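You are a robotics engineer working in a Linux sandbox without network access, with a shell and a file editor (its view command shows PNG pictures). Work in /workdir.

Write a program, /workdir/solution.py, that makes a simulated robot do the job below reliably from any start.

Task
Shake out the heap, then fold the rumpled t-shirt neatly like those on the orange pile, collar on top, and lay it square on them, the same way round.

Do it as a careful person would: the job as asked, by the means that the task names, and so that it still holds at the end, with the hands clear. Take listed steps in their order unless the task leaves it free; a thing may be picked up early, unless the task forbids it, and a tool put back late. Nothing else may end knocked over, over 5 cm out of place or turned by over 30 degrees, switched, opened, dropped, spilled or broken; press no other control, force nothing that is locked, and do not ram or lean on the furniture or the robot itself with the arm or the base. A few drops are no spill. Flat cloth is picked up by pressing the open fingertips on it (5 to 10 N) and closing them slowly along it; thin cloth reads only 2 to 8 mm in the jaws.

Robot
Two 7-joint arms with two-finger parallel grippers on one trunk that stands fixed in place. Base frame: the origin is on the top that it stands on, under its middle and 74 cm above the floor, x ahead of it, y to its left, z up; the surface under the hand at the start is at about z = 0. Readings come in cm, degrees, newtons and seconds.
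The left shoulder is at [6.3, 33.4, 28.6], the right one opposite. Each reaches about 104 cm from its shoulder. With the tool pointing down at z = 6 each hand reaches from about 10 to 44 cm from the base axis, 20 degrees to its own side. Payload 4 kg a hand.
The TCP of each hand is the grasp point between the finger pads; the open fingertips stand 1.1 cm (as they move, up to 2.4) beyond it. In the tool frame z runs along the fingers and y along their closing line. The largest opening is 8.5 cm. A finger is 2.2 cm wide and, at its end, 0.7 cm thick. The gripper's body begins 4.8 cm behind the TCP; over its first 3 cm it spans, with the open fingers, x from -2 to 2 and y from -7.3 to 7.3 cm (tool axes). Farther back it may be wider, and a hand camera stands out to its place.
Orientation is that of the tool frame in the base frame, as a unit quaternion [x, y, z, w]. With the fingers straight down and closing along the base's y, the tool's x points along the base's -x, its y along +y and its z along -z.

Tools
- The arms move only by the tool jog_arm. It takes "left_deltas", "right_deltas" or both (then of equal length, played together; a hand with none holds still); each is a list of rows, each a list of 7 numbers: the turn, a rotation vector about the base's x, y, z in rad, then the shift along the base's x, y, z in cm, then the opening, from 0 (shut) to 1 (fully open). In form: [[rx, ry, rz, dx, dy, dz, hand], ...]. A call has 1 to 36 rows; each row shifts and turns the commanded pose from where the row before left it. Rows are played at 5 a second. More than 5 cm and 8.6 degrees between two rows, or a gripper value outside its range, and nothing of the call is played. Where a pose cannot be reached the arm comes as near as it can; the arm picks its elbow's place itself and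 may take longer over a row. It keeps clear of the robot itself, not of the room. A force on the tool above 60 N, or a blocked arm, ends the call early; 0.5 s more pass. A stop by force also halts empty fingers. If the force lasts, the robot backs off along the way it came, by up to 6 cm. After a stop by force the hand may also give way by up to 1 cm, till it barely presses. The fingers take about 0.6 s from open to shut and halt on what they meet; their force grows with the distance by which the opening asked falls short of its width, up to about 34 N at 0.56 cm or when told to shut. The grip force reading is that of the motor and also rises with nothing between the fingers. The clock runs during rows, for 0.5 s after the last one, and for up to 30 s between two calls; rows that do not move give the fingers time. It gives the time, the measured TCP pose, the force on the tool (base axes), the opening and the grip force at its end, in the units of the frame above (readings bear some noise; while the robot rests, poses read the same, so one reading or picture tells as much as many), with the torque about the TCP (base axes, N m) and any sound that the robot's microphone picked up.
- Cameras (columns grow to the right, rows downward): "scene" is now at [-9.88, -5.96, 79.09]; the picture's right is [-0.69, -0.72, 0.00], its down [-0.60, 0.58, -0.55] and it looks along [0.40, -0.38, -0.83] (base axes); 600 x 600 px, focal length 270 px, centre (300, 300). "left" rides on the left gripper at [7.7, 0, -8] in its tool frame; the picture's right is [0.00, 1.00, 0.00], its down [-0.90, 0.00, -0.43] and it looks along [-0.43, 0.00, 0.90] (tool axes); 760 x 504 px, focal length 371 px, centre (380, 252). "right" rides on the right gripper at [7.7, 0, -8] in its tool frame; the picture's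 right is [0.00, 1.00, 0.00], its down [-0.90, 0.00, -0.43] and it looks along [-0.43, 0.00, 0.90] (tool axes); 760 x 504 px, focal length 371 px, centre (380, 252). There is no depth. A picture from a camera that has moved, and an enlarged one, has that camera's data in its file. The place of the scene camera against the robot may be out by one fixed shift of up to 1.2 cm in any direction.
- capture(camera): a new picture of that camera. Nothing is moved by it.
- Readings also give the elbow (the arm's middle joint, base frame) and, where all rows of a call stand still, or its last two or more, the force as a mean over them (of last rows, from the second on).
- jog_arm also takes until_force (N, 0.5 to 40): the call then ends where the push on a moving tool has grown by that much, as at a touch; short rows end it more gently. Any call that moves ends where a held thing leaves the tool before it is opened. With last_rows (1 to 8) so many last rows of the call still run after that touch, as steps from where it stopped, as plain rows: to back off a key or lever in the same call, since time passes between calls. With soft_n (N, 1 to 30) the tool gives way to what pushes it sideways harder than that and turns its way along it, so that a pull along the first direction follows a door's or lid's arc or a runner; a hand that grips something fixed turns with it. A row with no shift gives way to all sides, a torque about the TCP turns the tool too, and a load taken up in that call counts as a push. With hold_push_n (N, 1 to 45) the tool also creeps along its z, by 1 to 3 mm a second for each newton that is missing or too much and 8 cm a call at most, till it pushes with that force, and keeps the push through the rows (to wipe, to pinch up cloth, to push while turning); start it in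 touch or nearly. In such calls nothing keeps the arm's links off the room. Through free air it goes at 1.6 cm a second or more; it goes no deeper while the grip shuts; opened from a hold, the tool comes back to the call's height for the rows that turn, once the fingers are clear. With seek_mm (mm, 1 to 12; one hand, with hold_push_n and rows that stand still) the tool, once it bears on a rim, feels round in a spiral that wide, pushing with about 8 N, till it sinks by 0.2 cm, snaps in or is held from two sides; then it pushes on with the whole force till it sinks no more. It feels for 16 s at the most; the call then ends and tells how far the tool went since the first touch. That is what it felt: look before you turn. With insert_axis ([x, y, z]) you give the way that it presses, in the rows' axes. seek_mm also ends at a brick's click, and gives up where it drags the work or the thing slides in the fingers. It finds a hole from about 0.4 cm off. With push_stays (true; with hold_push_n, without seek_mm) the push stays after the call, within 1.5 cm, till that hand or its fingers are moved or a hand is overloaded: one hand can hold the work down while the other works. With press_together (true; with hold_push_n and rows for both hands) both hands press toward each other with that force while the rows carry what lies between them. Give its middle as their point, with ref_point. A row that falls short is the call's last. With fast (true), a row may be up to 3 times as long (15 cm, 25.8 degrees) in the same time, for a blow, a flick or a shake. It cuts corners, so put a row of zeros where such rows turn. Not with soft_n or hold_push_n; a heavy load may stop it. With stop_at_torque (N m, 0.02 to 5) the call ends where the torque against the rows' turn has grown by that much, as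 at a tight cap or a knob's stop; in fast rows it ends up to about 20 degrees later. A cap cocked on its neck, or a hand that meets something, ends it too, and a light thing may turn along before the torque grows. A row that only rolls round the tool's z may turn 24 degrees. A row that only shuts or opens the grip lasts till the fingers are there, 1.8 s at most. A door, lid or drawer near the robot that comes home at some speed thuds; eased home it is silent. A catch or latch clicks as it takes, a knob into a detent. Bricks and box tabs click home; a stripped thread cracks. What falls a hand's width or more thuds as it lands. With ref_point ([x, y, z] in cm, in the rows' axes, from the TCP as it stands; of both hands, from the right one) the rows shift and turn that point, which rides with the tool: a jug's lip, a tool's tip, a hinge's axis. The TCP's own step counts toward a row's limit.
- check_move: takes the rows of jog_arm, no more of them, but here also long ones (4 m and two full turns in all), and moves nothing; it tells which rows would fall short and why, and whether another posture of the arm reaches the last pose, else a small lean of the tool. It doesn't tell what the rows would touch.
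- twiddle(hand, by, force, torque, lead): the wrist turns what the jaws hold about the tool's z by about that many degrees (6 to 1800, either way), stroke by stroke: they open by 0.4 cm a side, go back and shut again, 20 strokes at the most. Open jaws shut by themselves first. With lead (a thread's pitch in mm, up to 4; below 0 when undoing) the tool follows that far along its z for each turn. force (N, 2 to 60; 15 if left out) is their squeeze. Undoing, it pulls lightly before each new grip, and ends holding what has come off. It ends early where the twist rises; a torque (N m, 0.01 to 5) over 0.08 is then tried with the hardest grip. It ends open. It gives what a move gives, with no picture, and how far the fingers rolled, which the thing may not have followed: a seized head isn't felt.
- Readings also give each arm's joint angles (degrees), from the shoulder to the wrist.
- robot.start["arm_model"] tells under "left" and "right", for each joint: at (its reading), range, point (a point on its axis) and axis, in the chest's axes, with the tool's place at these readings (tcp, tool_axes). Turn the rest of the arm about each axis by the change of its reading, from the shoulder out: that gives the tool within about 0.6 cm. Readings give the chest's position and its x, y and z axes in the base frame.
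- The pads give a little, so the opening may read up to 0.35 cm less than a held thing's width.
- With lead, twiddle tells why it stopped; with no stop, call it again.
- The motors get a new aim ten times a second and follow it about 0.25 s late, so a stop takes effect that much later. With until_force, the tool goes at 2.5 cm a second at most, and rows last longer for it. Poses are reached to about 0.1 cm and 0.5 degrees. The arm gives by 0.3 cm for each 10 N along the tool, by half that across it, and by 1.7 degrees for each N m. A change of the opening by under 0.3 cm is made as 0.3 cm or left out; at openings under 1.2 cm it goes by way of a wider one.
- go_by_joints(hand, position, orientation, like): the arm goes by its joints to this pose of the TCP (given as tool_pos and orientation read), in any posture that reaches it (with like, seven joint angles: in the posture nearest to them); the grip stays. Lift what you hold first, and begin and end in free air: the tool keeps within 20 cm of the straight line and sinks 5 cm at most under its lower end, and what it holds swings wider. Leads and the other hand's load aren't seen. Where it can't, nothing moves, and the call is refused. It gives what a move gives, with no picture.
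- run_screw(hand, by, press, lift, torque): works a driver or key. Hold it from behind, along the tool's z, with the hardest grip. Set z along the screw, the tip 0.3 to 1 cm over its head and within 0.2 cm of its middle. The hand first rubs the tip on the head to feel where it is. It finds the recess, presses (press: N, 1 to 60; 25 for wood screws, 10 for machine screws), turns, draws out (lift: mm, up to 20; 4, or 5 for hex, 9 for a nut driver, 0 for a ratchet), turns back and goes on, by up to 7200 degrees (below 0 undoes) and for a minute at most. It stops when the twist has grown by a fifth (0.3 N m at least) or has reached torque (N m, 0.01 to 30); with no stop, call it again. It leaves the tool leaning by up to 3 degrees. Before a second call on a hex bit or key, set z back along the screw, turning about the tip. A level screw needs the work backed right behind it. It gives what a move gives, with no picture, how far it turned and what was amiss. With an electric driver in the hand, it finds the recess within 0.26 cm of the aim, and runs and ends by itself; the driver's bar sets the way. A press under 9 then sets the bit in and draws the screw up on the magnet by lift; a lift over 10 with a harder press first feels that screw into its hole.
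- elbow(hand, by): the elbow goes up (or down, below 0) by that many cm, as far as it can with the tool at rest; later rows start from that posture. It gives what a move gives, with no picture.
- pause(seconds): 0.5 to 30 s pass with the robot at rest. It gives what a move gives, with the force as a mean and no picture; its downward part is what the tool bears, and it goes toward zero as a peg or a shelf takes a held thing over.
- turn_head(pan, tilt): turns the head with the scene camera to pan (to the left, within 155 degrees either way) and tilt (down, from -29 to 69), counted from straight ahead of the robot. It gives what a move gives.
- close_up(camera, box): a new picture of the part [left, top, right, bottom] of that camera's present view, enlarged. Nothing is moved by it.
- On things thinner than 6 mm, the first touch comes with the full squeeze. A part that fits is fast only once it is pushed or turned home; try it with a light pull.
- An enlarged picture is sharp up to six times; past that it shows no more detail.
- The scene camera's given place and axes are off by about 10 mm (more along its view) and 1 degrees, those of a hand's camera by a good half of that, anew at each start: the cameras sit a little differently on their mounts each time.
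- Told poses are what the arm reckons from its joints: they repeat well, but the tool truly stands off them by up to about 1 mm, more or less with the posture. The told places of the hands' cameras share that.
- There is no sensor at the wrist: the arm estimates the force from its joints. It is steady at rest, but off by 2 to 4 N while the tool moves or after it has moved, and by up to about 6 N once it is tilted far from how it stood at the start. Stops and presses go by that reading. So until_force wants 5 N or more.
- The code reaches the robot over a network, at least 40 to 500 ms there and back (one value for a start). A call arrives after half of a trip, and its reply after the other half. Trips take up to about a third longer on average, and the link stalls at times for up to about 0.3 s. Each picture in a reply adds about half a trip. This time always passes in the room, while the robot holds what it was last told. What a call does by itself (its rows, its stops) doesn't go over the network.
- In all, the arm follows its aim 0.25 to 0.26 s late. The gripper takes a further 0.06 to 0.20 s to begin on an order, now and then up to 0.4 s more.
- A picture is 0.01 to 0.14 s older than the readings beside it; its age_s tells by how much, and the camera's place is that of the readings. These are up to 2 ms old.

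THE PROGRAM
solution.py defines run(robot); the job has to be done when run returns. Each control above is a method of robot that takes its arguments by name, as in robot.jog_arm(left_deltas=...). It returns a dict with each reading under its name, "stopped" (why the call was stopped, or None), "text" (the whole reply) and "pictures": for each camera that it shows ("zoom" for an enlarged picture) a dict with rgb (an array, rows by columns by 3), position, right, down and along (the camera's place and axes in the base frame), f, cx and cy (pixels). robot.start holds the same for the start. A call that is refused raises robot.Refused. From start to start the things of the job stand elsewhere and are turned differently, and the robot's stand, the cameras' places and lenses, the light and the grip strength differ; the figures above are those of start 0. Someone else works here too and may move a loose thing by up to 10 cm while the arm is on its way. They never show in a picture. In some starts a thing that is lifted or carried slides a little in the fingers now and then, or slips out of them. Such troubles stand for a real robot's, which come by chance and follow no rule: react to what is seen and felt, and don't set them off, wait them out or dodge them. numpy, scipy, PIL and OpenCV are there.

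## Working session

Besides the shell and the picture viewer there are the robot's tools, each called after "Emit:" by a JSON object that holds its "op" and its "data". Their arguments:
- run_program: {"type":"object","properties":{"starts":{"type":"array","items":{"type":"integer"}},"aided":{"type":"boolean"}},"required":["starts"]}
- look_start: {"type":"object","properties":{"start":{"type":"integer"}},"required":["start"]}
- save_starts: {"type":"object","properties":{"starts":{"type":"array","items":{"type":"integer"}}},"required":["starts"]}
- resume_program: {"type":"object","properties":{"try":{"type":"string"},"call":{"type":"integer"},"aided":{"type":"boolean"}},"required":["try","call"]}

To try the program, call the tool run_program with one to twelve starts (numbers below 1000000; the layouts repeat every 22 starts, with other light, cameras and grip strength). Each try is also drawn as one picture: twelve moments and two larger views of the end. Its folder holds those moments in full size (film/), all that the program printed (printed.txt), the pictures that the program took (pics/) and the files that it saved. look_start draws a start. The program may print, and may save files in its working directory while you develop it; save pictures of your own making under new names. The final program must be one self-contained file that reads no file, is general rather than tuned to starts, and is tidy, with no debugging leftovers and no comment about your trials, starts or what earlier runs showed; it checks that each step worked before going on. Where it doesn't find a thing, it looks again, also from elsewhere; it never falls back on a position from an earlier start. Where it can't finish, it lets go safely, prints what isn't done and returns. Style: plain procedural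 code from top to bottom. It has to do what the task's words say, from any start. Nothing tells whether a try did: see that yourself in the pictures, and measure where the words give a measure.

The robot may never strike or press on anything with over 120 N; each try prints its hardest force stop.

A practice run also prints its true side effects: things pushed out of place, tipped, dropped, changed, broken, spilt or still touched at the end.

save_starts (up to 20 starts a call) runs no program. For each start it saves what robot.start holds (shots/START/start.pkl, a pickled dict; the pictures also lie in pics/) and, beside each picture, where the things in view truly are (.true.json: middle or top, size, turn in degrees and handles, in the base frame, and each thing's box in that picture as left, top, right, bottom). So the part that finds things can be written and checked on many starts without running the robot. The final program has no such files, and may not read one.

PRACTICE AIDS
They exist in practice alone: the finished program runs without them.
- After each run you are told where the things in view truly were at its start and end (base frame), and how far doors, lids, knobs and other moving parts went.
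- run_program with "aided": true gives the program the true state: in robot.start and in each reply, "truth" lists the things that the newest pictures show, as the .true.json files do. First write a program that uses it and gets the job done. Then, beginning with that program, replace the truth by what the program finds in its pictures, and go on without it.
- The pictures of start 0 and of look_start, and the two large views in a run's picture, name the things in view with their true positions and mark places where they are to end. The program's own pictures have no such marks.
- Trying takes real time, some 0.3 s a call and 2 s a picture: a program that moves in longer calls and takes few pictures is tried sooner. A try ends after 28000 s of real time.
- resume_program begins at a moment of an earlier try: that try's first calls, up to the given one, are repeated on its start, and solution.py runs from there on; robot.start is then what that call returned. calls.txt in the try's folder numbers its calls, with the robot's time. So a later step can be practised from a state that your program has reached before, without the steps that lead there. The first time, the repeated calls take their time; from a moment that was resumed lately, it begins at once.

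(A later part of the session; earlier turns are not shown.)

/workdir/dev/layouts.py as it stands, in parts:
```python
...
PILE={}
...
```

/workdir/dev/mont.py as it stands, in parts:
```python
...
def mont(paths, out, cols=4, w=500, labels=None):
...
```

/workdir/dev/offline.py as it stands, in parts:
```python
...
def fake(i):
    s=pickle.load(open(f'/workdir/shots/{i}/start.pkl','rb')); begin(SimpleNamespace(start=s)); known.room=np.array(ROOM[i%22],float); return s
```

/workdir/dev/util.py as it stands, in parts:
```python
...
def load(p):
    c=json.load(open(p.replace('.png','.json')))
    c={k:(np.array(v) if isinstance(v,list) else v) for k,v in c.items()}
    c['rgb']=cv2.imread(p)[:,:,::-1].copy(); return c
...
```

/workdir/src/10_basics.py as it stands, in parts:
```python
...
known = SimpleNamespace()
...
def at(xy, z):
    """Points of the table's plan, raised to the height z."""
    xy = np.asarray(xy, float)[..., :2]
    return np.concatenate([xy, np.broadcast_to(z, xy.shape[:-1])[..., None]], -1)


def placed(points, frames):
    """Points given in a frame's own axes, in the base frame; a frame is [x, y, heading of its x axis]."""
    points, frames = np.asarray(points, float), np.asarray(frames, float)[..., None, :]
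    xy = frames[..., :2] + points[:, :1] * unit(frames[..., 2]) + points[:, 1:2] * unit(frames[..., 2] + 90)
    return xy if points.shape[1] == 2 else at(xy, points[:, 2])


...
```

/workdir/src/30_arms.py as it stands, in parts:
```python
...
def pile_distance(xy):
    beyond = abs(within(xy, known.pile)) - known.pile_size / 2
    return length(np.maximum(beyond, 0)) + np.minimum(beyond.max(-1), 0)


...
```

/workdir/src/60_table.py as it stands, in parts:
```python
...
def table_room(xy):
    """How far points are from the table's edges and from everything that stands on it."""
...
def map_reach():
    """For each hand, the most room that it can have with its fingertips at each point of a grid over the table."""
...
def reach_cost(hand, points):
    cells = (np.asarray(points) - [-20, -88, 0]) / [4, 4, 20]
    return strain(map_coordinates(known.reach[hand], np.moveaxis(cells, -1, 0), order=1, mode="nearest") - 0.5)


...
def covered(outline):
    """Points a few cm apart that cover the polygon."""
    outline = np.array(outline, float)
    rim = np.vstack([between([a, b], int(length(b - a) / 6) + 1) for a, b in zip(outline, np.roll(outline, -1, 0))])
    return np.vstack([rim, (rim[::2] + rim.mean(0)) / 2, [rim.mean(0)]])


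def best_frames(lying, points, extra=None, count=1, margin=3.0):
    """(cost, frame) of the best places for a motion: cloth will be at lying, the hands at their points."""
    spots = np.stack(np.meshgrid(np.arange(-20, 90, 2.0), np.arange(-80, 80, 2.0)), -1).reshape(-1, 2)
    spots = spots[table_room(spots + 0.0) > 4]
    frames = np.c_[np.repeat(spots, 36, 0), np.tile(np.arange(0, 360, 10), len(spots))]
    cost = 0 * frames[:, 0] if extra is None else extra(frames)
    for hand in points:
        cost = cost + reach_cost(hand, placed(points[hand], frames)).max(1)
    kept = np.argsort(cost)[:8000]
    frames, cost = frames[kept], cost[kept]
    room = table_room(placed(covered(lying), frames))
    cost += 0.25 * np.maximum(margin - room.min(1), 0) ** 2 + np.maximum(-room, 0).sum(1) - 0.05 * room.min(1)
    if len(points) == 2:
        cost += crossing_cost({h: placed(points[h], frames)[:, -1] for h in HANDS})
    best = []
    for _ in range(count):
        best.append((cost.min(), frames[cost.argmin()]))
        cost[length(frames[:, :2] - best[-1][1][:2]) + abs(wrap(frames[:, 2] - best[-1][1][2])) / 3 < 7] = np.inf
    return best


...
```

```bash
cd /workdir && cat src/80_opening.py dev/devtools.py dev/mk.sh dev/e2.py dev/offline.py dev/fakebot.py dev/t_dry.py dev/layouts.py; ls runs
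```

```text
# ---------------------------------------------------------------- opening the heap out

def shirt_view(view):
    """The largest patch of cloth in the plan view that is not the pile."""
    found = blobs(view.cloth & (pile_distance(view.xy) > 1.5) & (np.minimum(*wall_distances(view.xy)) > -8))
    if not found:
        raise Failed("the shirt was not seen")
    return found[0]


def take_heap(heap):
    """Take the top of the heap in the hand that reaches it best, deeper each time that the fingers shut on nothing."""
    hand = min(HANDS, key=lambda h: reach_cost(h, at([heap, heap], [5, 40])).sum() + 0.02 * length(heap - known.shoulder[h][:2]))
    if length(known.pose[OTHER[hand]][:2] - heap) < 35:
        travel({OTHER[hand]: resting_pose(OTHER[hand], at(heap, 0))})
    pose = plan_strokes({hand: at([heap] * 3, [0, 20, 40])}, {hand: 0}, 4.5, 90)[1][hand][0]
    travel({hand: changed(pose, 16 * UP)})
    for z in (6.5, 3):
        play({hand: [changed(pose, z * UP), changed(pose, z * UP, 0)]})
        if holds(hand):
            return hand
    pinch({hand: pose})
    return hand


def trail(hand, high, low, tail):
    """Lift the shirt high and shake it, then draw it down and along so that its lowest tip lies on the table."""
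    run, now = high - low, fingertips(hand)
    own = np.array([[0, 0, high], [run / 2, 0, (high + low) / 2], [run, 0, low]])
    lying = [[-3, -5], [run + 4, -8], [run + 4, 8], [-3, 5]]
    frame = best_frames(lying, {hand: own, OTHER[hand]: np.tile([run - tail, 0, 0], (3, 1))},
                        lambda frames: 0.02 * length(frames[:, :2] - now[:2]))[0][1]
    own = placed(own, frame)
    log('trail frame',frame)
    if not known.pose[OTHER[hand]][6] or length(known.pose[OTHER[hand]][:2] - own[0, :2]) < 60:
        travel({OTHER[hand]: resting_pose(OTHER[hand], (own[0] + now) / 2)})
    carry(ways({hand: [at(now + 0.3 * (own[0] - now), max(now[2], 0.6 * high)), own[0]]}), slack=120)
    shake([hand], 1)
    carry(ways({hand: own[1:]}), slack=30)
    return placed([[run - tail, 0]], frame)[0]


def inside(view, blob, corner):
    """The point at which to pinch a corner of the patch, and the heading from the corner into the cloth."""
    points = view.xy[blob]
    inward = normed(points[length(points - corner) < 5].mean(0) - corner)
    return corner + INSET * inward, angle(inward)


def take_tip(hand, expected):
    """Pinch the tip of the tail that trails from the other hand."""
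    holder = fingertips(OTHER[hand])[:2]
    view = look_down(expected, 70, 0.5, [hand], 38)
    blob = shirt_view(view)
    points = view.xy[blob]
    tip = points[np.argmax(points @ normed(expected - holder))]
    point, closing = inside(view, blob, tip)
    dbg(view,'tip',blob,[tip,point,holder]); log('tip',tip,point,closing)
    pinch({hand: plan_strokes({hand: at([point] * 3, [0, 15, 30])}, {hand: closing}, PINCH_OPENING, 30)[1][hand][0]})


def stretch():
    """Draw the hands apart until the cloth between them is taut. Gives how far apart they are."""
    for _ in range(3):
        tips = {h: fingertips(h) for h in HANDS}
        out = {h: normed(tips[h] - tips[OTHER[h]]) for h in HANDS}
        before = sum(known.reading[h + "_force"] @ out[h] for h in HANDS) / 2
        stopped = not carry({h: [tips[h] + 5 * out[h]] for h in HANDS}, until_force=6)
        pull = before - sum(known.reading[h + "_force"] @ out[h] for h in HANDS) / 2
        log('stretch',stopped,pull,length(fingertips("left") - fingertips("right")))
        if stopped:
            break
    return length(fingertips("left") - fingertips("right"))


def heading_of_hold():
    return angle(fingertips("left") - fingertips("right"))


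def lay_down_frames(span, drop, lying, sides=(1, -1)):
    """(cost, frame, side) of the best place to lay down what hangs by drop between the hands.

    The frame's x runs from the right hand to the left; the hands end on it, and the cloth lies toward side * y.
    """
    options = []
    for side in sides:
        points = {h: np.array([[x, side * drop, drop + 3], [x, side * drop / 2, drop / 2], [x, 0, 1]])
                  for h, x in (("left", span / 2), ("right", -span / 2))}
        shift = np.array([0, side * drop / 2])
        cost, frame = best_frames(lying * [1, side] - shift, {h: points[h] - at(shift, 0) for h in HANDS},
                                  lambda frames: 0.01 * abs(wrap(frames[:, 2] - heading_of_hold())))[0]
        options.append((cost, np.r_[placed([-shift], frame)[0], frame[2]], side))
    return min(options, key=lambda option: option[0])


def lay_out(span, drop, lying, sides=(1, -1)):
    """Hang the shirt taut between the hands, shake it, and lay it down with its lowest edge first."""
    cost, frame, side = lay_down_frames(span, drop, lying, sides)
    log('lay frame',cost,frame,side)
    sign = {"left": 1, "right": -1}

    def spots(span, places):
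        return {h: placed([[sign[h] * span / 2, side * y, z] for y, z in places], frame) for h in HANDS}

    top = spots(span - 8, [(drop, drop + 4)])
    carry(ways({h: [at(fingertips(h) + 0.2 * (top[h][0] - fingertips(h)), max(fingertips(h)[2], 0.6 * drop)), top[h][0]] for h in HANDS}),
          turn=wrap(frame[2] - heading_of_hold()), slack=90)
    span = stretch() - 1.5
    carry(spots(span, [(drop, drop + 4)]))
    shake(HANDS)
    snap('hang')
    carry(ways(spots(span, [(drop - 1, drop), (2, 4), (0, 0.8)])), slack=30)
    release(HANDS)
    return frame, side, span


# practice-only wrapper: logs calls and the true state
import time as _time, pickle as _pickle, os as _os, traceback as _tb
np.set_printoptions(precision=1,suppress=True,linewidth=220)
DEV=SimpleNamespace(f=open('log.txt','a'),t0=_time.time(),n=0,shirt=None,truth=None,k=0)
def log(*a): print(*a,file=DEV.f,flush=True)
def _note(r):
    if r.get('truth'):
        DEV.truth=r['truth']
        for t in r['truth']:
            if 'club' in t['name']: DEV.shirt=t
def own(i): return np.array(DEV.shirt['own_corners'][i])
def save_state():
    d={k:v for k,v in vars(known).items() if k not in('robot',)}
    _pickle.dump(d,open(f'state_{DEV.n}.pkl','wb')); log('## state saved at call',DEV.n)
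def load_state(robot,path):
    vars(known).update(_pickle.load(open(path,'rb'))); known.robot=robot; DEV.n=int(path.split('_')[-1][:-4])
def keep(name,img):
    DEV.k+=1; cv2.imwrite(f'dbg_{DEV.n:03d}_{name}.png',np.ascontiguousarray(img[...,::-1]) if img.ndim==3 else img)
class Logged:
    def __init__(s,r): s.r=r; s.start=r.start; s.Refused=r.Refused; _note(r.start)
    def __getattr__(s,name):
        def f(**k):
            t=_time.time(); r=getattr(s.r,name)(**k); _note(r); DEV.n+=1
            if 'left_tool_pos' in r:
                with open('calls.pkl','ab') as fh: _pickle.dump((name,k,{a:b for a,b in r.items() if a not in('pictures','truth')}),fh)
            if 'left_tool_pos' in r:
                extra=[l[:230] for l in r['text'].split('\n') if not l.startswith(('left_','right_','chest','head','time','left joints','right joints','stop'))]
                rows=len(k.get('left_deltas',k.get('right_deltas',[])))
                o=' '.join(f"{h[0].upper()}{np.array(r[h+'_tool_pos'])} y{known.pose[h][3]:.0f} l{known.pose[h][4]:.0f},{known.pose[h][5]:.0f} w{r[h+'_width']} F{np.array(r[h+'_force'])}" for h in HANDS if h+'_deltas' in k or not rows)
                log(f"[{DEV.n} {name}{rows} t={r['time']} wall={_time.time()-t:.0f}/{_time.time()-DEV.t0:.0f}]",o,r['stopped'] or '',extra or '')
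                for h in HANDS:
                    e=length(arm_shape(h,known.pose[h])[0][0][-4]-r[h+'_elbow'])
                    if e>10 and h+'_deltas' in k: log('      ELBOW',h,'off by',round(e),r[h+'_joint angles'])
                if DEV.shirt and DEV.shirt!=getattr(DEV,'last',None): DEV.last=t=DEV.shirt; log('      own',t['own_corners'],'neck',t['neck'],'open',t['lies_open'],'top',t['top_z'])
            else: log(f'[{DEV.n} {name} {k if name!="check_move" else r["text"]}]')
            return r
        return f
def dbg(view,name,blob=None,pts=(),lines=()):
    im=view.rgb.copy(); im[~view.seen]//=2
    px=lambda p: tuple(np.round((np.asarray(p)[:2]-view.xy[0,0])/PIXEL).astype(int).tolist())
    if blob is not None: cv2.drawContours(im,cv2.findContours(blob.astype(np.uint8),cv2.RETR_EXTERNAL,cv2.CHAIN_APPROX_NONE)[0],-1,(255,255,0),1)
    for l in lines: cv2.polylines(im,[np.array([px(p) for p in l])],True,(0,255,0),1)
    for p in pts: cv2.circle(im,px(p),2,(0,255,0),-1)
    if DEV.shirt:
        for i,c in enumerate(DEV.shirt['own_corners']+[DEV.shirt['neck']]): cv2.circle(im,px(c),2,(0,0,255),-1); cv2.putText(im,'0123N'[i],px(c),0,0.4,(0,255,255),1)
    keep(name,np.rot90(im[::-1],1))
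    _pickle.dump((dict(view.pic),view.xy[len(view.xy)//2,len(view.xy)//2],len(view.xy)*PIXEL,view.z,DEV.shirt,{k:getattr(known,k,None) for k in('room','pile','pile_size','pile_top','pose','shoulder')}),open(f'view_{DEV.n:03d}_{name}.pkl','wb'))
def snap(name,r=38):
    m=(fingertips('left')+fingertips('right'))/2; m[2]=max(m[2]-18,0)
    keep(name,take_picture('scene',m+r*np.array([known.scene['right'],-known.scene['right']]))['rgb'])
def start_no(): return int(_os.getcwd().split('start')[-1].split('_')[0])
def guarded(f):
    def g(robot):
        try: f(robot)
        except Exception: log(_tb.format_exc()); print(_tb.format_exc()[-300:])
    return g
#!/bin/bash
# practice build: sources + logging + an experiment
cd /workdir; cat $(ls src/*.py | grep -v 99_) dev/devtools.py $1 > solution.py; python3 -m py_compile solution.py && echo built; date
@guarded
def run(robot):
    begin(Logged(robot))
    shots=survey(); log('room',known.room)
    heap=None
    map_reach()
    heap,close=find_pile_and_heap([p for _,p in shots]); log('pile',known.pile,known.pile_size,known.pile_top,'heap',heap); dbg(close,'pile')
    hand=take_heap(heap)
    tip=trail(hand,42,8,28)
    take_tip(OTHER[hand],tip); release([hand]); hand=OTHER[hand]
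    tip=trail(hand,60,26,31)
    take_tip(OTHER[hand],tip); save_state()
    aim_head(at((fingertips('left')+fingertips('right'))/2,10))
    frame,side,span=lay_out(53,33,np.array([[-28,0],[28,0],[22,17],[10,33],[-10,33],[-22,17.]]))
    view=look_down(placed([[0,side*15]],frame)[0],80,0.5); blob=shirt_view(view); dbg(view,'diag',blob); save_state()
    ends=placed([[-span/2,0],[span/2,0]],frame)
    held=[int(np.argmin([length(own(i)[:2]-e) for i in range(4)])) for e in ends]; log('held',held)
    s1=max(held); h2=min(held); s2=5-s1
    pair=(s1,s2) if start_no()%2 else (h2,s2)
    pts=[inside(view,blob,own(i)[:2])[0] for i in pair]; closing=angle(pts[0]-pts[1])+90
    opts=[plan_strokes({h:at([p]*2,[0,20]) for h,p in zip(HANDS,o)},{h:closing for h in HANDS},PINCH_OPENING,30) for o in (pts,pts[::-1])]
    k=int(opts[1][0]<opts[0][0]); log('pair',pair,k,[o[0] for o in opts])
    pinch({h:opts[k][1][h][0] for h in HANDS})
    if start_no()%2: frame,side,span=lay_out(47,38,np.array([[-25,0],[-12,-8],[12,-8],[25,0],[17,12],[16.5,37],[-16.5,37],[-17,12.]]))
    else: frame,side,span=lay_out(36,44,np.array([[-21,0],[21,0],[22,40],[-22,40.]]))
    view=look_down(placed([[0,side*19]],frame)[0],80,0.5); blob=shirt_view(view); dbg(view,'flat',blob); save_state()
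import sys,glob,time,pickle; sys.path.insert(0,'/workdir/dev')
from layouts import ROOM,PILE
exec(''.join(open(f).read() for f in sorted(glob.glob('/workdir/src/*.py'))))
np.set_printoptions(precision=1,suppress=True,linewidth=200)
def fake(i):
    s=pickle.load(open(f'/workdir/shots/{i}/start.pkl','rb')); begin(SimpleNamespace(start=s)); known.room=np.array(ROOM[i%22],float); return s
# kinematic stand-in for catching plain bugs before a real try
import sys,pickle,os,numpy as np
from scipy.spatial.transform import Rotation as R
class Bot:
    Refused=RuntimeError
    def __init__(s,i):
        s.start=pickle.load(open(f'/workdir/shots/{i}/start.pkl','rb')); s.r={k:v for k,v in s.start.items() if k!='pictures'}
    def jog_arm(s,**k):
        r=s.r=dict(s.r); r['stopped']='force' if 'until_force' in k else None; r['text']=''
        for h in('left','right'):
            for row in k.get(h+'_deltas',[]):
                lim=3 if k.get('fast') else 1
                assert np.linalg.norm(row[3:6])<=5*lim and np.degrees(np.linalg.norm(row[:3]))<=8.6*lim,row
                r[h+'_tool_pos']=list(np.add(r[h+'_tool_pos'],row[3:6])); r[h+'_orientation']=list((R.from_rotvec(row[:3])*R.from_quat(r[h+'_orientation'])).as_quat()); r[h+'_width']=max(row[6]*8.5,0.25)
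        r['time']=round(r['time']+0.5+0.2*len(k.get('left_deltas',k.get('right_deltas',[]))),1)
        return r
import os,sys; os.makedirs('/tmp/dry_start1',exist_ok=True); os.chdir('/tmp/dry_start1'); sys.path.insert(0,'/workdir/dev')
exec(open('/workdir/solution.py').read())
from fakebot import Bot
from layouts import *
import json,time
def log(*a):
    if not str(a[0]).startswith(('[','  ')): print('   ',*a)
def snap(*a): pass
for i in map(int,sys.argv[1:]):
    b=Bot(i); begin(b); _,known.room,_=pickle.load(open(f'/workdir/runs/008_start{i}/shots.pkl','rb')); known.pile=np.array(PILE[i],float); known.pile_size=np.array([25,22.]); map_reach()
    if i==4: known.pile=np.array([0.1,54.8,-22])
    heap=[np.array(t['centre'][:2]) for t in json.load(open(f'/workdir/shots/{i}/pics/000_scene.true.json'))['things'] if 'club' in t['name']][0]
    def take_tip(hand,expected):
        travel({hand:viewing_pose(hand,at(expected,0),38)})
        pinch({hand: plan_strokes({hand: at([expected] * 3, [0, 15, 30])}, {hand: angle(expected-fingertips(OTHER[hand])[:2])}, PINCH_OPENING, 30)[1][hand][0]})
    print(i); t=time.time()
    try:
        hand=take_heap(heap); tip=trail(hand,42,8,28); take_tip(OTHER[hand],tip); release([hand]); hand=OTHER[hand]
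        tip=trail(hand,60,26,31); take_tip(OTHER[hand],tip)
        frame,side,span=lay_out(53,33,np.array([[-28,0],[28,0],[22,17],[10,33],[-10,33],[-22,17.]]))
    except Failed: print(_tb.format_exc()[-600:])
    print('    cpu',round(time.time()-t,1),'sim',b.r['time'])
import json,numpy as np,pickle,sys
sys.path.insert(0,'/workdir/dev')
ROOM={0:(225,30.2,84.2),1:(315,47.8,70.2),2:(315,44.8,79.8),3:(315,45.8,70.2),4:(0,50.2,78),5:(315,46.8,80.8),6:(315,45,79.2),7:(315,41.2,80.2),8:(225,30.5,84),9:(315,42.8,79.8),10:(315,44.8,77.2),11:(0,50.2,78.8),12:(315,45.8,70.2),13:(315,44.8,79.8),14:(225,30.2,84.2),15:(315,44.2,78.8),16:(315,44.8,79.8),17:(315,45.2,75.2),18:(225,30,84.2),19:(315,45.2,79.8),20:(315,45,80.2),21:(315,45.2,79.2)}
PILE={}
for i in range(22):
    for c in('scene','left','right'):
        for t in json.load(open(f'/workdir/shots/{i}/pics/000_{c}.true.json'))['things']:
            if 'folded' in t['name'] and t['centre'][2]>2: PILE[i]=(*t['centre'][:2],t['yaw']+90)
PILE.setdefault(4,(0,60,-12)); PILE.setdefault(11,(-1,63,0))
002_start1
004_start1
005_start0
005_start1
005_start4
005_start5
005_start7
005_start8
006_start1
006_start5
007_start5
008_start0
008_start1
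008_start11
008_start13
008_start14
008_start18
008_start20
008_start3
008_start4
008_start6
008_start7
008_start8
009_start0
009_start1
009_start11
009_start13
009_start20
009_start4
009_start6
009_start7
010_start0
010_start13
010_start20
010_start4
```

```bash
cd /workdir && ls runs/009_start20 runs/009_start0 runs/010_start0; cat dev/mont.py; cat dev/e3.py; cat dev/t_tpl.py; python3 dev/mont.py /tmp/m.png 4 400 runs/009_start{0,1,6,7,20}/dbg_*diag.png runs/009_start{0,1,7,20}/dbg_*flat.png 2>&1 | tail -2
```

```text
runs/009_start0:
calls.txt
dbg_012_pile.png
dbg_020_tip.png
dbg_030_tip.png
dbg_040_hang.png
dbg_044_diag.png
film
film.png
log.txt
pics
printed.txt
solution.py
state_33.pkl
state_44.pkl
view_012_pile.pkl
view_020_tip.pkl
view_030_tip.pkl
view_044_diag.pkl

runs/009_start20:
calls.txt
dbg_012_pile.png
dbg_020_tip.png
dbg_030_tip.png
dbg_040_hang.png
dbg_044_diag.png
film
film.png
log.txt
pics
printed.txt
solution.py
state_33.pkl
state_44.pkl
view_012_pile.pkl
view_020_tip.pkl
view_030_tip.pkl
view_044_diag.pkl

runs/010_start0:
calls.pkl
calls.txt
film
film.png
log.txt
pics
printed.txt
solution.py
import sys, numpy as np, cv2
def mont(paths, out, cols=4, w=500, labels=None):
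    ims=[]
    for i,p in enumerate(paths):
        im=cv2.imread(p) if isinstance(p,str) else p
        h=int(im.shape[0]*w/im.shape[1]); im=cv2.resize(im,(w,h),interpolation=cv2.INTER_AREA)
        lab=labels[i] if labels else (p.split('/')[-1] if isinstance(p,str) else str(i))
        cv2.putText(im,str(lab),(4,16),0,0.55,(0,255,255),1,cv2.LINE_AA); ims.append(im)
    H=max(i.shape[0] for i in ims)
    ims=[np.pad(i,((0,H-i.shape[0]),(0,0),(0,0))) for i in ims]
    while len(ims)%cols: ims.append(np.zeros_like(ims[0]))
    cv2.imwrite(out,np.vstack([np.hstack(ims[i:i+cols]) for i in range(0,len(ims),cols)]))
if __name__=='__main__':
    mont(sys.argv[4:],sys.argv[1],int(sys.argv[2]),int(sys.argv[3]))
@guarded
def run(robot):
    begin(Logged(robot))
    shots=[(c,with_robot(p,c)) for c,p in robot.start['pictures'].items()]; known.room=find_corner([p for _,p in shots])
    rng=np.random.default_rng(start_no())
    for k in range(60):
        h=HANDS[k%2]
        for _ in range(300):
            g=known.pose[h]+np.r_[rng.normal(0,12,3),rng.normal(0,35),rng.normal(0,14,2),0]; g[4:6]*=0.7
            if 20<g[2]<60 and g[0]>10 and path_clearance({h:[known.pose[h],g]})>min(3,path_clearance({h:[known.pose[h]]*2})-0.1) and min(wall_distances(arm_shape(h,g)[0][0][-4]))>14: break
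        else: continue
        play({h:[g]})
        top=arm_shape(h,known.pose[h])[0][0][-4]; e=length(top-known.reading[h+'_elbow'])
        if e>7:
            t=known.reading['time']; z=known.reading[h+'_elbow'][2]
            try:
                known.reading=known.robot.elbow(hand=h,by=float(rng.choice([top[2]-z+1,15])))
                log('ELB',h,round(e),'->',round(length(top-known.reading[h+'_elbow'])),'dz',round(top[2]-z,1),round(known.reading['time']-t,1),known.reading[h+'_joint angles'])
            except robot.Refused as x: log('REF',x)
exec(open('/workdir/dev/offline.py').read())
from mont import mont
ims=[]
for i,n,(a,b) in((20,44,(1,0)),(0,44,(1,0)),(6,44,(1,0))):
    pic,mid,size,z,tr,kn=pickle.load(open(f'/workdir/runs/009_start{i}/view_{n:03d}_diag.pkl','rb'))
    c=np.array(tr['own_corners'])[:,:2]
    if i==6:
        s=c[2]-c[1]; best=angle(s)+np.degrees(np.arctan2(9,35.2))*np.sign((c[0]-c[1])[0]*s[1]-(c[0]-c[1])[1]*s[0])*-1
        fr=np.r_[c[1]+17*unit(best-90)*np.sign((c[0]-c[1])@unit(best-90)),best-90]
    else:
        m=(c[0]+c[1])/2; fr=np.r_[m,angle((c[2]+c[3])/2-m)-90]
    X,Y=np.meshgrid(np.arange(-30,30,0.1),np.arange(50,-4,-0.1)); P=placed(np.c_[X.ravel(),Y.ravel()],fr).reshape(*X.shape,2)
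    im=sample(pic['rgb'],project(pic,at(P,0.3)))
    for x in range(-30,30,5): cv2.line(im,((x+30)*10,0),((x+30)*10,540),(255,255,0) if x%10==0 else (120,120,120),1)
    for y in range(0,50,5): cv2.line(im,(0,(50-y)*10),(600,(50-y)*10),(255,255,0) if y%10==0 else (120,120,120),1)
    for q in within(c,fr): cv2.circle(im,(int((q[0]+30)*10),int((50-q[1])*10)),3,(0,0,255),-1)
    print(i,within(c,fr),within(tr['neck'],fr)); ims.append(im[...,::-1])
mont(ims,'view/a.png',3,520)
          ^^^^^^^^
AttributeError: 'NoneType' object has no attribute 'shape'
```

View /workdir/start0/pics/000_scene.png

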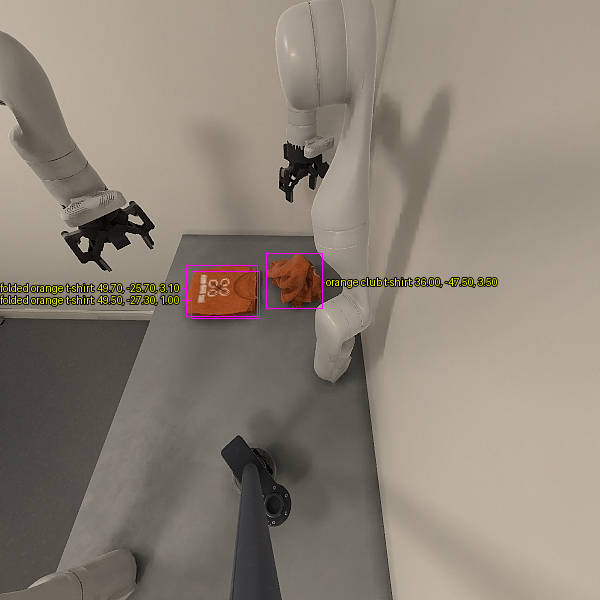

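```bash
cd /workdir && ls runs/009_*/dbg_*diag.png runs/009_*/dbg_*flat.png runs/009_*/dbg_*hang.png 2>/dev/null; python3 dev/mont.py /tmp/m.png 4 400 $(ls runs/009_*/dbg_*diag.png runs/009_*/dbg_*flat.png runs/009_*/dbg_*pile.png 2>/dev/null | head -12)
```

```text
runs/009_start0/dbg_040_hang.png
runs/009_start0/dbg_044_diag.png
runs/009_start1/dbg_040_hang.png
runs/009_start1/dbg_044_diag.png
runs/009_start1/dbg_052_hang.png
runs/009_start1/dbg_056_flat.png
runs/009_start13/dbg_040_hang.png
runs/009_start20/dbg_040_hang.png
runs/009_start20/dbg_044_diag.png
runs/009_start4/dbg_041_hang.png
runs/009_start6/dbg_040_hang.png
runs/009_start6/dbg_044_diag.png
runs/009_start6/dbg_054_hang.png
runs/009_start6/dbg_058_flat.png
runs/009_start7/dbg_041_hang.png
runs/009_start7/dbg_045_diag.png
```

View /tmp/m.png

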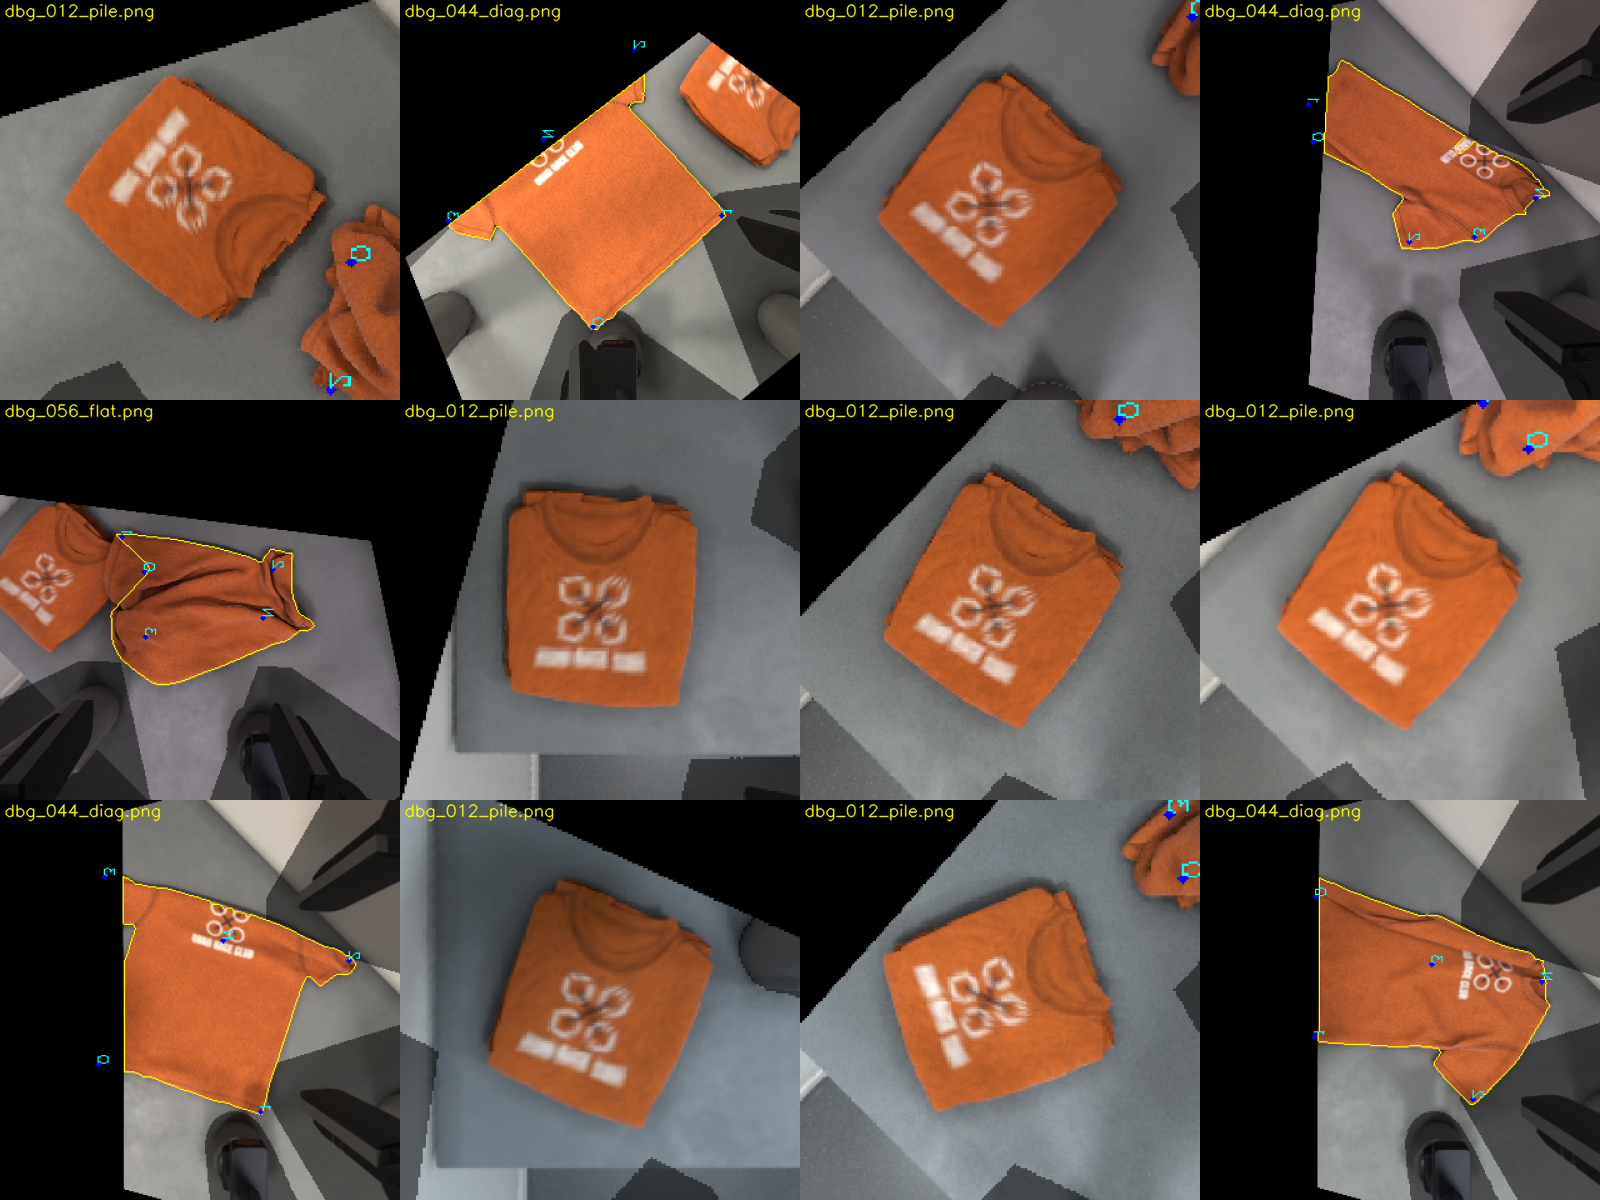

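```bash
cd /workdir && cat > dev/t_map.py <<'EOF'
exec(open('/workdir/dev/offline.py').read())
import json
from mont import mont
HALF=np.array([[17.7,0],[17.6,29.6],[21,27.6],[27,36.3],[17.3,43.8],[6,47.2],[0,45.8]])
OUT=np.vstack([HALF,HALF[-2::-1]*[-1,1]])
def setup(i):
    fake(i); known.pile=np.array(PILE[i%22],float); known.pile_size=np.array([25,22.]); known.pile_top=4.1
    if i%22==4: known.pile=np.array([0.1,54.8,-22])
    if i%22==11: known.pile=np.array([-1.6,62,0.])
    import os
    f=f'/tmp/reach{i}.pkl'
    if os.path.exists(f): known.reach=pickle.load(open(f,'rb'))
    else: map_reach(); pickle.dump(known.reach,open(f,'wb'))
def canvas():
    X,Y=np.meshgrid(np.arange(90,-20,-0.25),np.arange(80,-80,-0.25),indexing='ij'); xy=np.stack([X,Y],-1)
    im=np.zeros(xy.shape[:2]+(3,),np.uint8); r=table_room(xy)
    im[r>0]=60
    for h,c in(('left',0),('right',1)): im[...,c]+=((r>0)&(reach_cost(h,at(xy,0))<4)).astype(np.uint8)*70
    im[pile_distance(xy)<0]=(0,100,255)
    return im
def px(p): p=np.asarray(p)[...,:2]; return np.stack([(80-p[...,1])*4,(90-p[...,0])*4],-1).round().astype(np.int32)
def draw(im,P,c=(255,255,255),closed=True): cv2.polylines(im,[px(P)],closed,c,2)
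if __name__=='__main__':
    ims=[]
    for i in (0,8,1,2,3,5,7,17,4,11,13,20):
        setup(i); im=canvas(); draw(im,placed([[0,0],[12,0]],known.pile),(0,0,0))
        heap=[t['centre'] for t in json.load(open(f'/workdir/shots/{i}/pics/000_scene.true.json'))['things'] if 'club' in t['name']][0]
        cv2.circle(im,tuple(px(heap).tolist()),36,(0,100,255),1)
        for c,f in best_frames(OUT-[0,23],{},count=3): draw(im,placed(OUT-[0,23],f),(255,255,255)); print(i,round(c,1),f,table_room(placed(covered(OUT-[0,23]),f)).min().round(1))
        ims.append(im)
    mont(ims,'/tmp/m.png',4,420,(0,8,1,2,3,5,7,17,4,11,13,20))
EOF
sed -i 's/    kept = np.argsort(cost)\[:8000\]/    kept = np.argsort(cost - 0.01 * table_room(frames))[:8000]/' src/60_table.py; time python3 dev/t_map.py | head -0; time python3 dev/t_map.py | awk 'NR%3==1'
```

```text
0 2.5 [ 24.  -8. 340.] -0.1
8 1.1 [ 26.  -8. 330.] 0.9
1 0.1 [ 28.  -4. 330.] 2.1
2 1.5 [ 28.  -2. 330.] 0.5
3 0.5 [ 28.  -2. 330.] 1.5
5 -0.2 [ 32.  10. 230.] 4.6
7 -0.0 [ 30.  10. 230.] 2.4
17 1.0 [ 28.  -2. 330.] 0.9
4 4.7 [ 26.  24. 280.] -0.7
11 2.5 [ 24.  20. 100.] -0.1
13 -0.2 [ 32.   8. 230.] 3.2
20 -0.2 [ 30.   6. 220.] 3.4Exception ignored on flushing sys.stdout:
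BrokenPipeError: [Errno 32] Broken pipe

real	0m45.639s
user	0m44.902s
sys	0m0.799s

real	0m4.793s
user	0m4.393s
sys	0m0.596s
```

View /tmp/m.png

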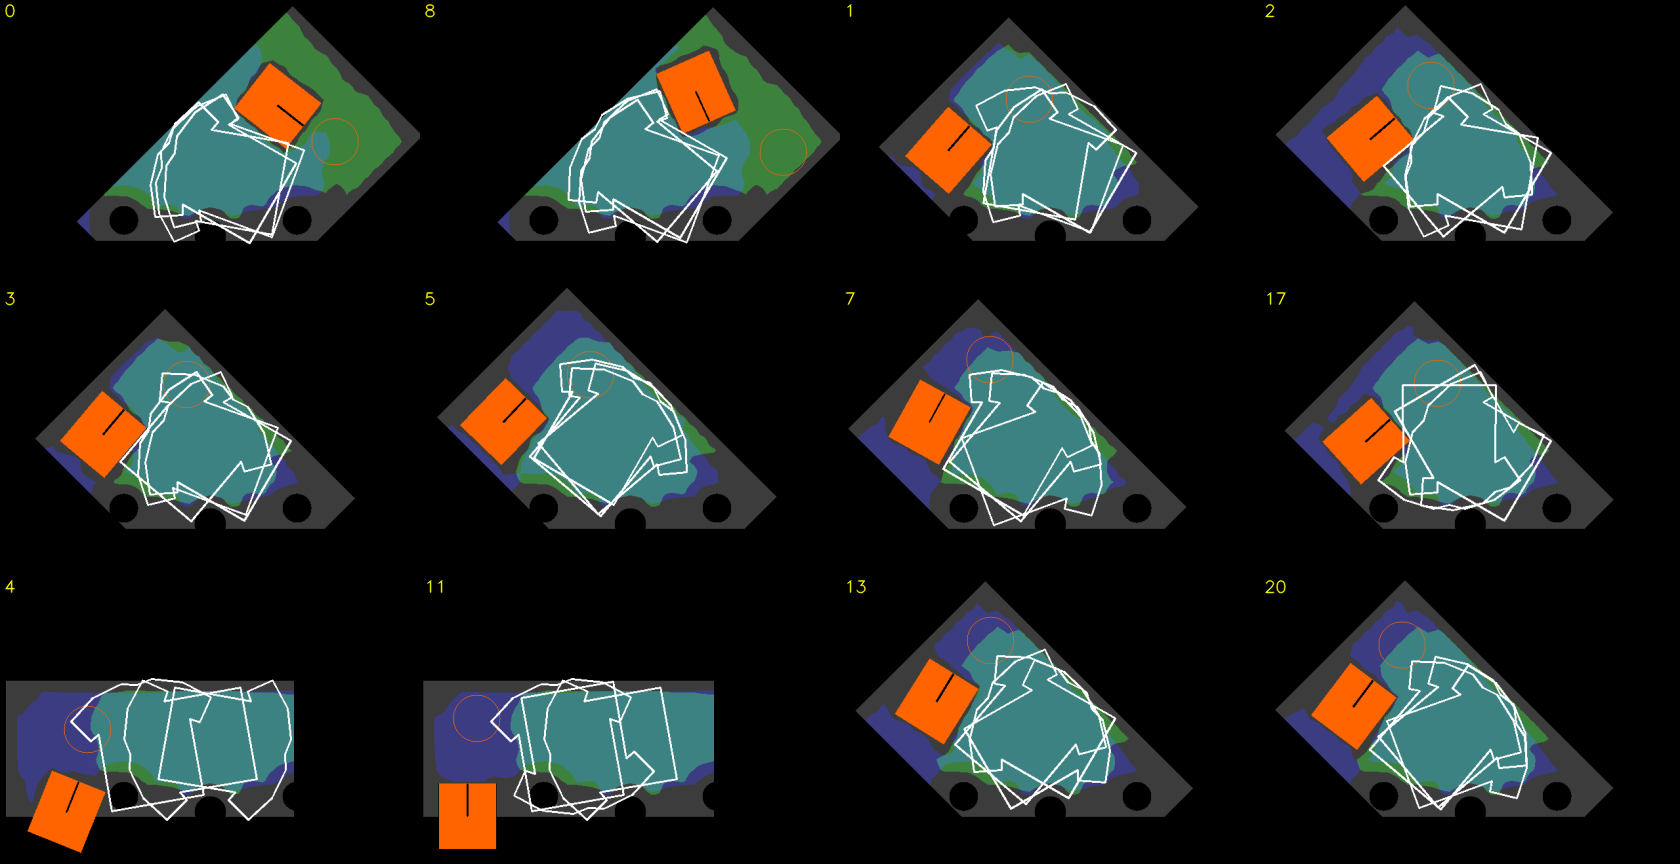

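```bash
cd /workdir && python3 dev/mont.py /tmp/m.png 4 420 runs/009_start6/dbg_040_hang.png runs/009_start6/dbg_044_diag.png runs/009_start6/dbg_054_hang.png runs/009_start6/dbg_058_flat.png runs/009_start20/dbg_040_hang.png runs/009_start0/dbg_040_hang.png runs/009_start7/dbg_041_hang.png runs/009_start7/dbg_045_diag.png; tail -32 runs/009_start6/log.txt | cut -c1-260
```

```text
[47 jog_arm9 t=110.2 wall=82/970] L[49.7 22.5  2.8] y38 l-0,-0 w0.55 F[ 0.3 -1.9  8.4] R[11.8 -6.8  2.9] y23 l-18,-8 w0.51 F[3.9 3.2 6.9]  
      ELBOW left off by 11 [35.3, 45.0, 33.5, 106.6, -37.8, 39.9, -17.2]
      own [[50.9, 24.7, 1.3], [21.8, 24.6, 0.3], [9.4, -7.3, 0.1], [36.3, 1.4, 0.1]] neck [33.1, -20.9, 0.3] open 0.69 top 2.7
lay frame 9.138317870528997 [31.8 -9.7 10. ] 1
[48 jog_arm18 t=115.7 wall=58/1028] L[37.5 36.1 50.2] y10 l10,0 w0.36 F[ 1.  -0.2  1.1] R[11.8 29.7 49.7] y-5 l-39,39 w0.32 F[ 1.9  3.2 -1.5]  
      own [[40.2, 37.6, 49.1], [33.0, 38.7, 21.4], [8.6, 31.8, 48.3], [37.3, 32.7, 15.5]] neck [12.5, 29.2, 22.2] open 0.14 top 49.5
[49 jog_arm4 t=119.2 wall=28/1056] L[41.9 37.  50.2] y10 l20,0 w0.36 F[-0.2 -0.3  1.4] R[ 6.9 28.2 48.6] y-5 l-50,69 w0.32 F[ 1.   2.4 -1.8]  
      own [[44.9, 38.5, 49.6], [32.1, 38.2, 22.2], [3.7, 30.8, 49.2], [37.2, 33.5, 15.8]] neck [11.8, 28.9, 22.7] open 0.16 top 50.2
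stretch False 0.08552516975493396 37.966394395846116
[50 jog_arm3 t=121.9 wall=19/1075] L[46.1 37.9 50. ] y10 l42,0 w0.36 F[-0.5  0.7  1.9] R[ 2.  27.3 48.6] y-5 l-50,69 w0.32 F[ 0.3  1.3 -0.8]  
      ELBOW left off by 13 [41.2, -22.0, 31.7, 99.5, 19.1, 57.7, -21.3]
      own [[49.1, 39.4, 50.5], [30.8, 37.2, 25.8], [-1.2, 29.9, 49.2], [37.7, 34.2, 16.6]] neck [11.8, 28.8, 24.3] open 0.17 top 51.1
stretch False -0.3862233539046992 47.977675878971894
[51 jog_arm3 t=124.9 wall=19/1094] L[50.2 38.  49.6] y10 l51,21 w0.36 F[-4.5 -1.   1.7] R[-2.  26.6 48.6] y-5 l-50,69 w0.32 F[ 2.4  3.  -0.8] stopped in row 3 (left hand): the force on the tool changed by as much as was asked; the commanded pose now lies on th
      own [[53.1, 39.5, 51.1], [30.5, 35.7, 31.6], [-5.0, 29.3, 49.2], [37.4, 34.0, 19.3]] neck [12.1, 29.8, 27.2] open 0.17 top 51.2
stretch True 3.306703474962437 56.36655442813476
[52 jog_arm1 t=125.8 wall=6/1100] L[49.4 37.8 50.1] y10 l50,20 w0.36 F[-2.1 -0.4  1.6] R[-1.6 26.9 48.8] y-6 l-50,69 w0.32 F[ 0.6  3.  -1.8]  
      own [[52.2, 39.3, 51.6], [30.3, 35.8, 30.9], [-4.7, 29.5, 49.5], [37.5, 34.0, 18.9]] neck [11.9, 29.9, 26.8] open 0.17 top 51.7
[53 jog_arm8 t=129.1 wall=25/1125] L[49.4 37.8 50.1] y11 l49,19 w0.36 F[-2.7 -1.   1.1] R[-1.6 26.9 48.9] y-5 l-51,68 w0.32 F[ 2.1  3.6 -1.6]  
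      own [[52.3, 39.3, 51.7], [30.3, 35.6, 31.1], [-4.7, 29.5, 49.6], [37.5, 34.2, 19.0]] neck [11.9, 29.8, 27.0] open 0.17 top 51.7
[54 close_up {'camera': 'scene', 'box': [0, 108, 391, 500]}]
LOW CLEARANCE -4.8836539838795
[55 jog_arm34 t=137.9 wall=108/1236] L[56.5 -3.1  2.7] y-20 l57,-41 w0.36 F[-11.4  12.1   9.3] R[  5.9 -14.    3.1] y-35 l-28,-11 w0.25 F[7.8 3.7 2.5]  
      ELBOW left off by 29 [175.1, -86.7, 132.7, 124.1, 8.1, -78.1, 38.9]
      own [[60.0, -3.1, 4.7], [35.6, 7.6, 0.7], [3.7, -13.7, 0.1], [41.1, 16.6, 0.1]] neck [15.9, 6.2, 0.3] open 0.54 top 5.5
[56 jog_arm4 t=141.2 wall=27/1263] L[52.3 -0.1  6.5] y-20 l56,-41 w3.55 F[0.6 1.2 1.3] R[  8.4 -13.1   9.5] y-35 l-28,-11 w3.51 F[ 4.   1.2 -0.1]  
      ELBOW left off by 32 [171.9, -86.1, 128.9, 135.8, 6.1, -86.5, 43.8]
      own [[60.2, -1.5, 2.6], [35.6, 7.6, 0.7], [5.2, -14.7, 0.9], [41.1, 16.6, 0.1]] neck [15.9, 6.2, 0.2] open 0.57 top 2.7
[57 jog_arm15 t=146.1 wall=5/1268] L[23.4  9.  33.2] y3 l10,0 w8.51 F[ 1.3 -0.8  1.3] R[ 25.9 -16.2  31.9] y40 l0,0 w8.51 F[ 2.7 -0.4 -1.7]  
      ELBOW left off by 14 [143.4, -19.2, 60.0, 109.4, -152.9, -80.2, 87.6]
[58 capture {'camera': 'left'}]
## state saved at call 58
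```

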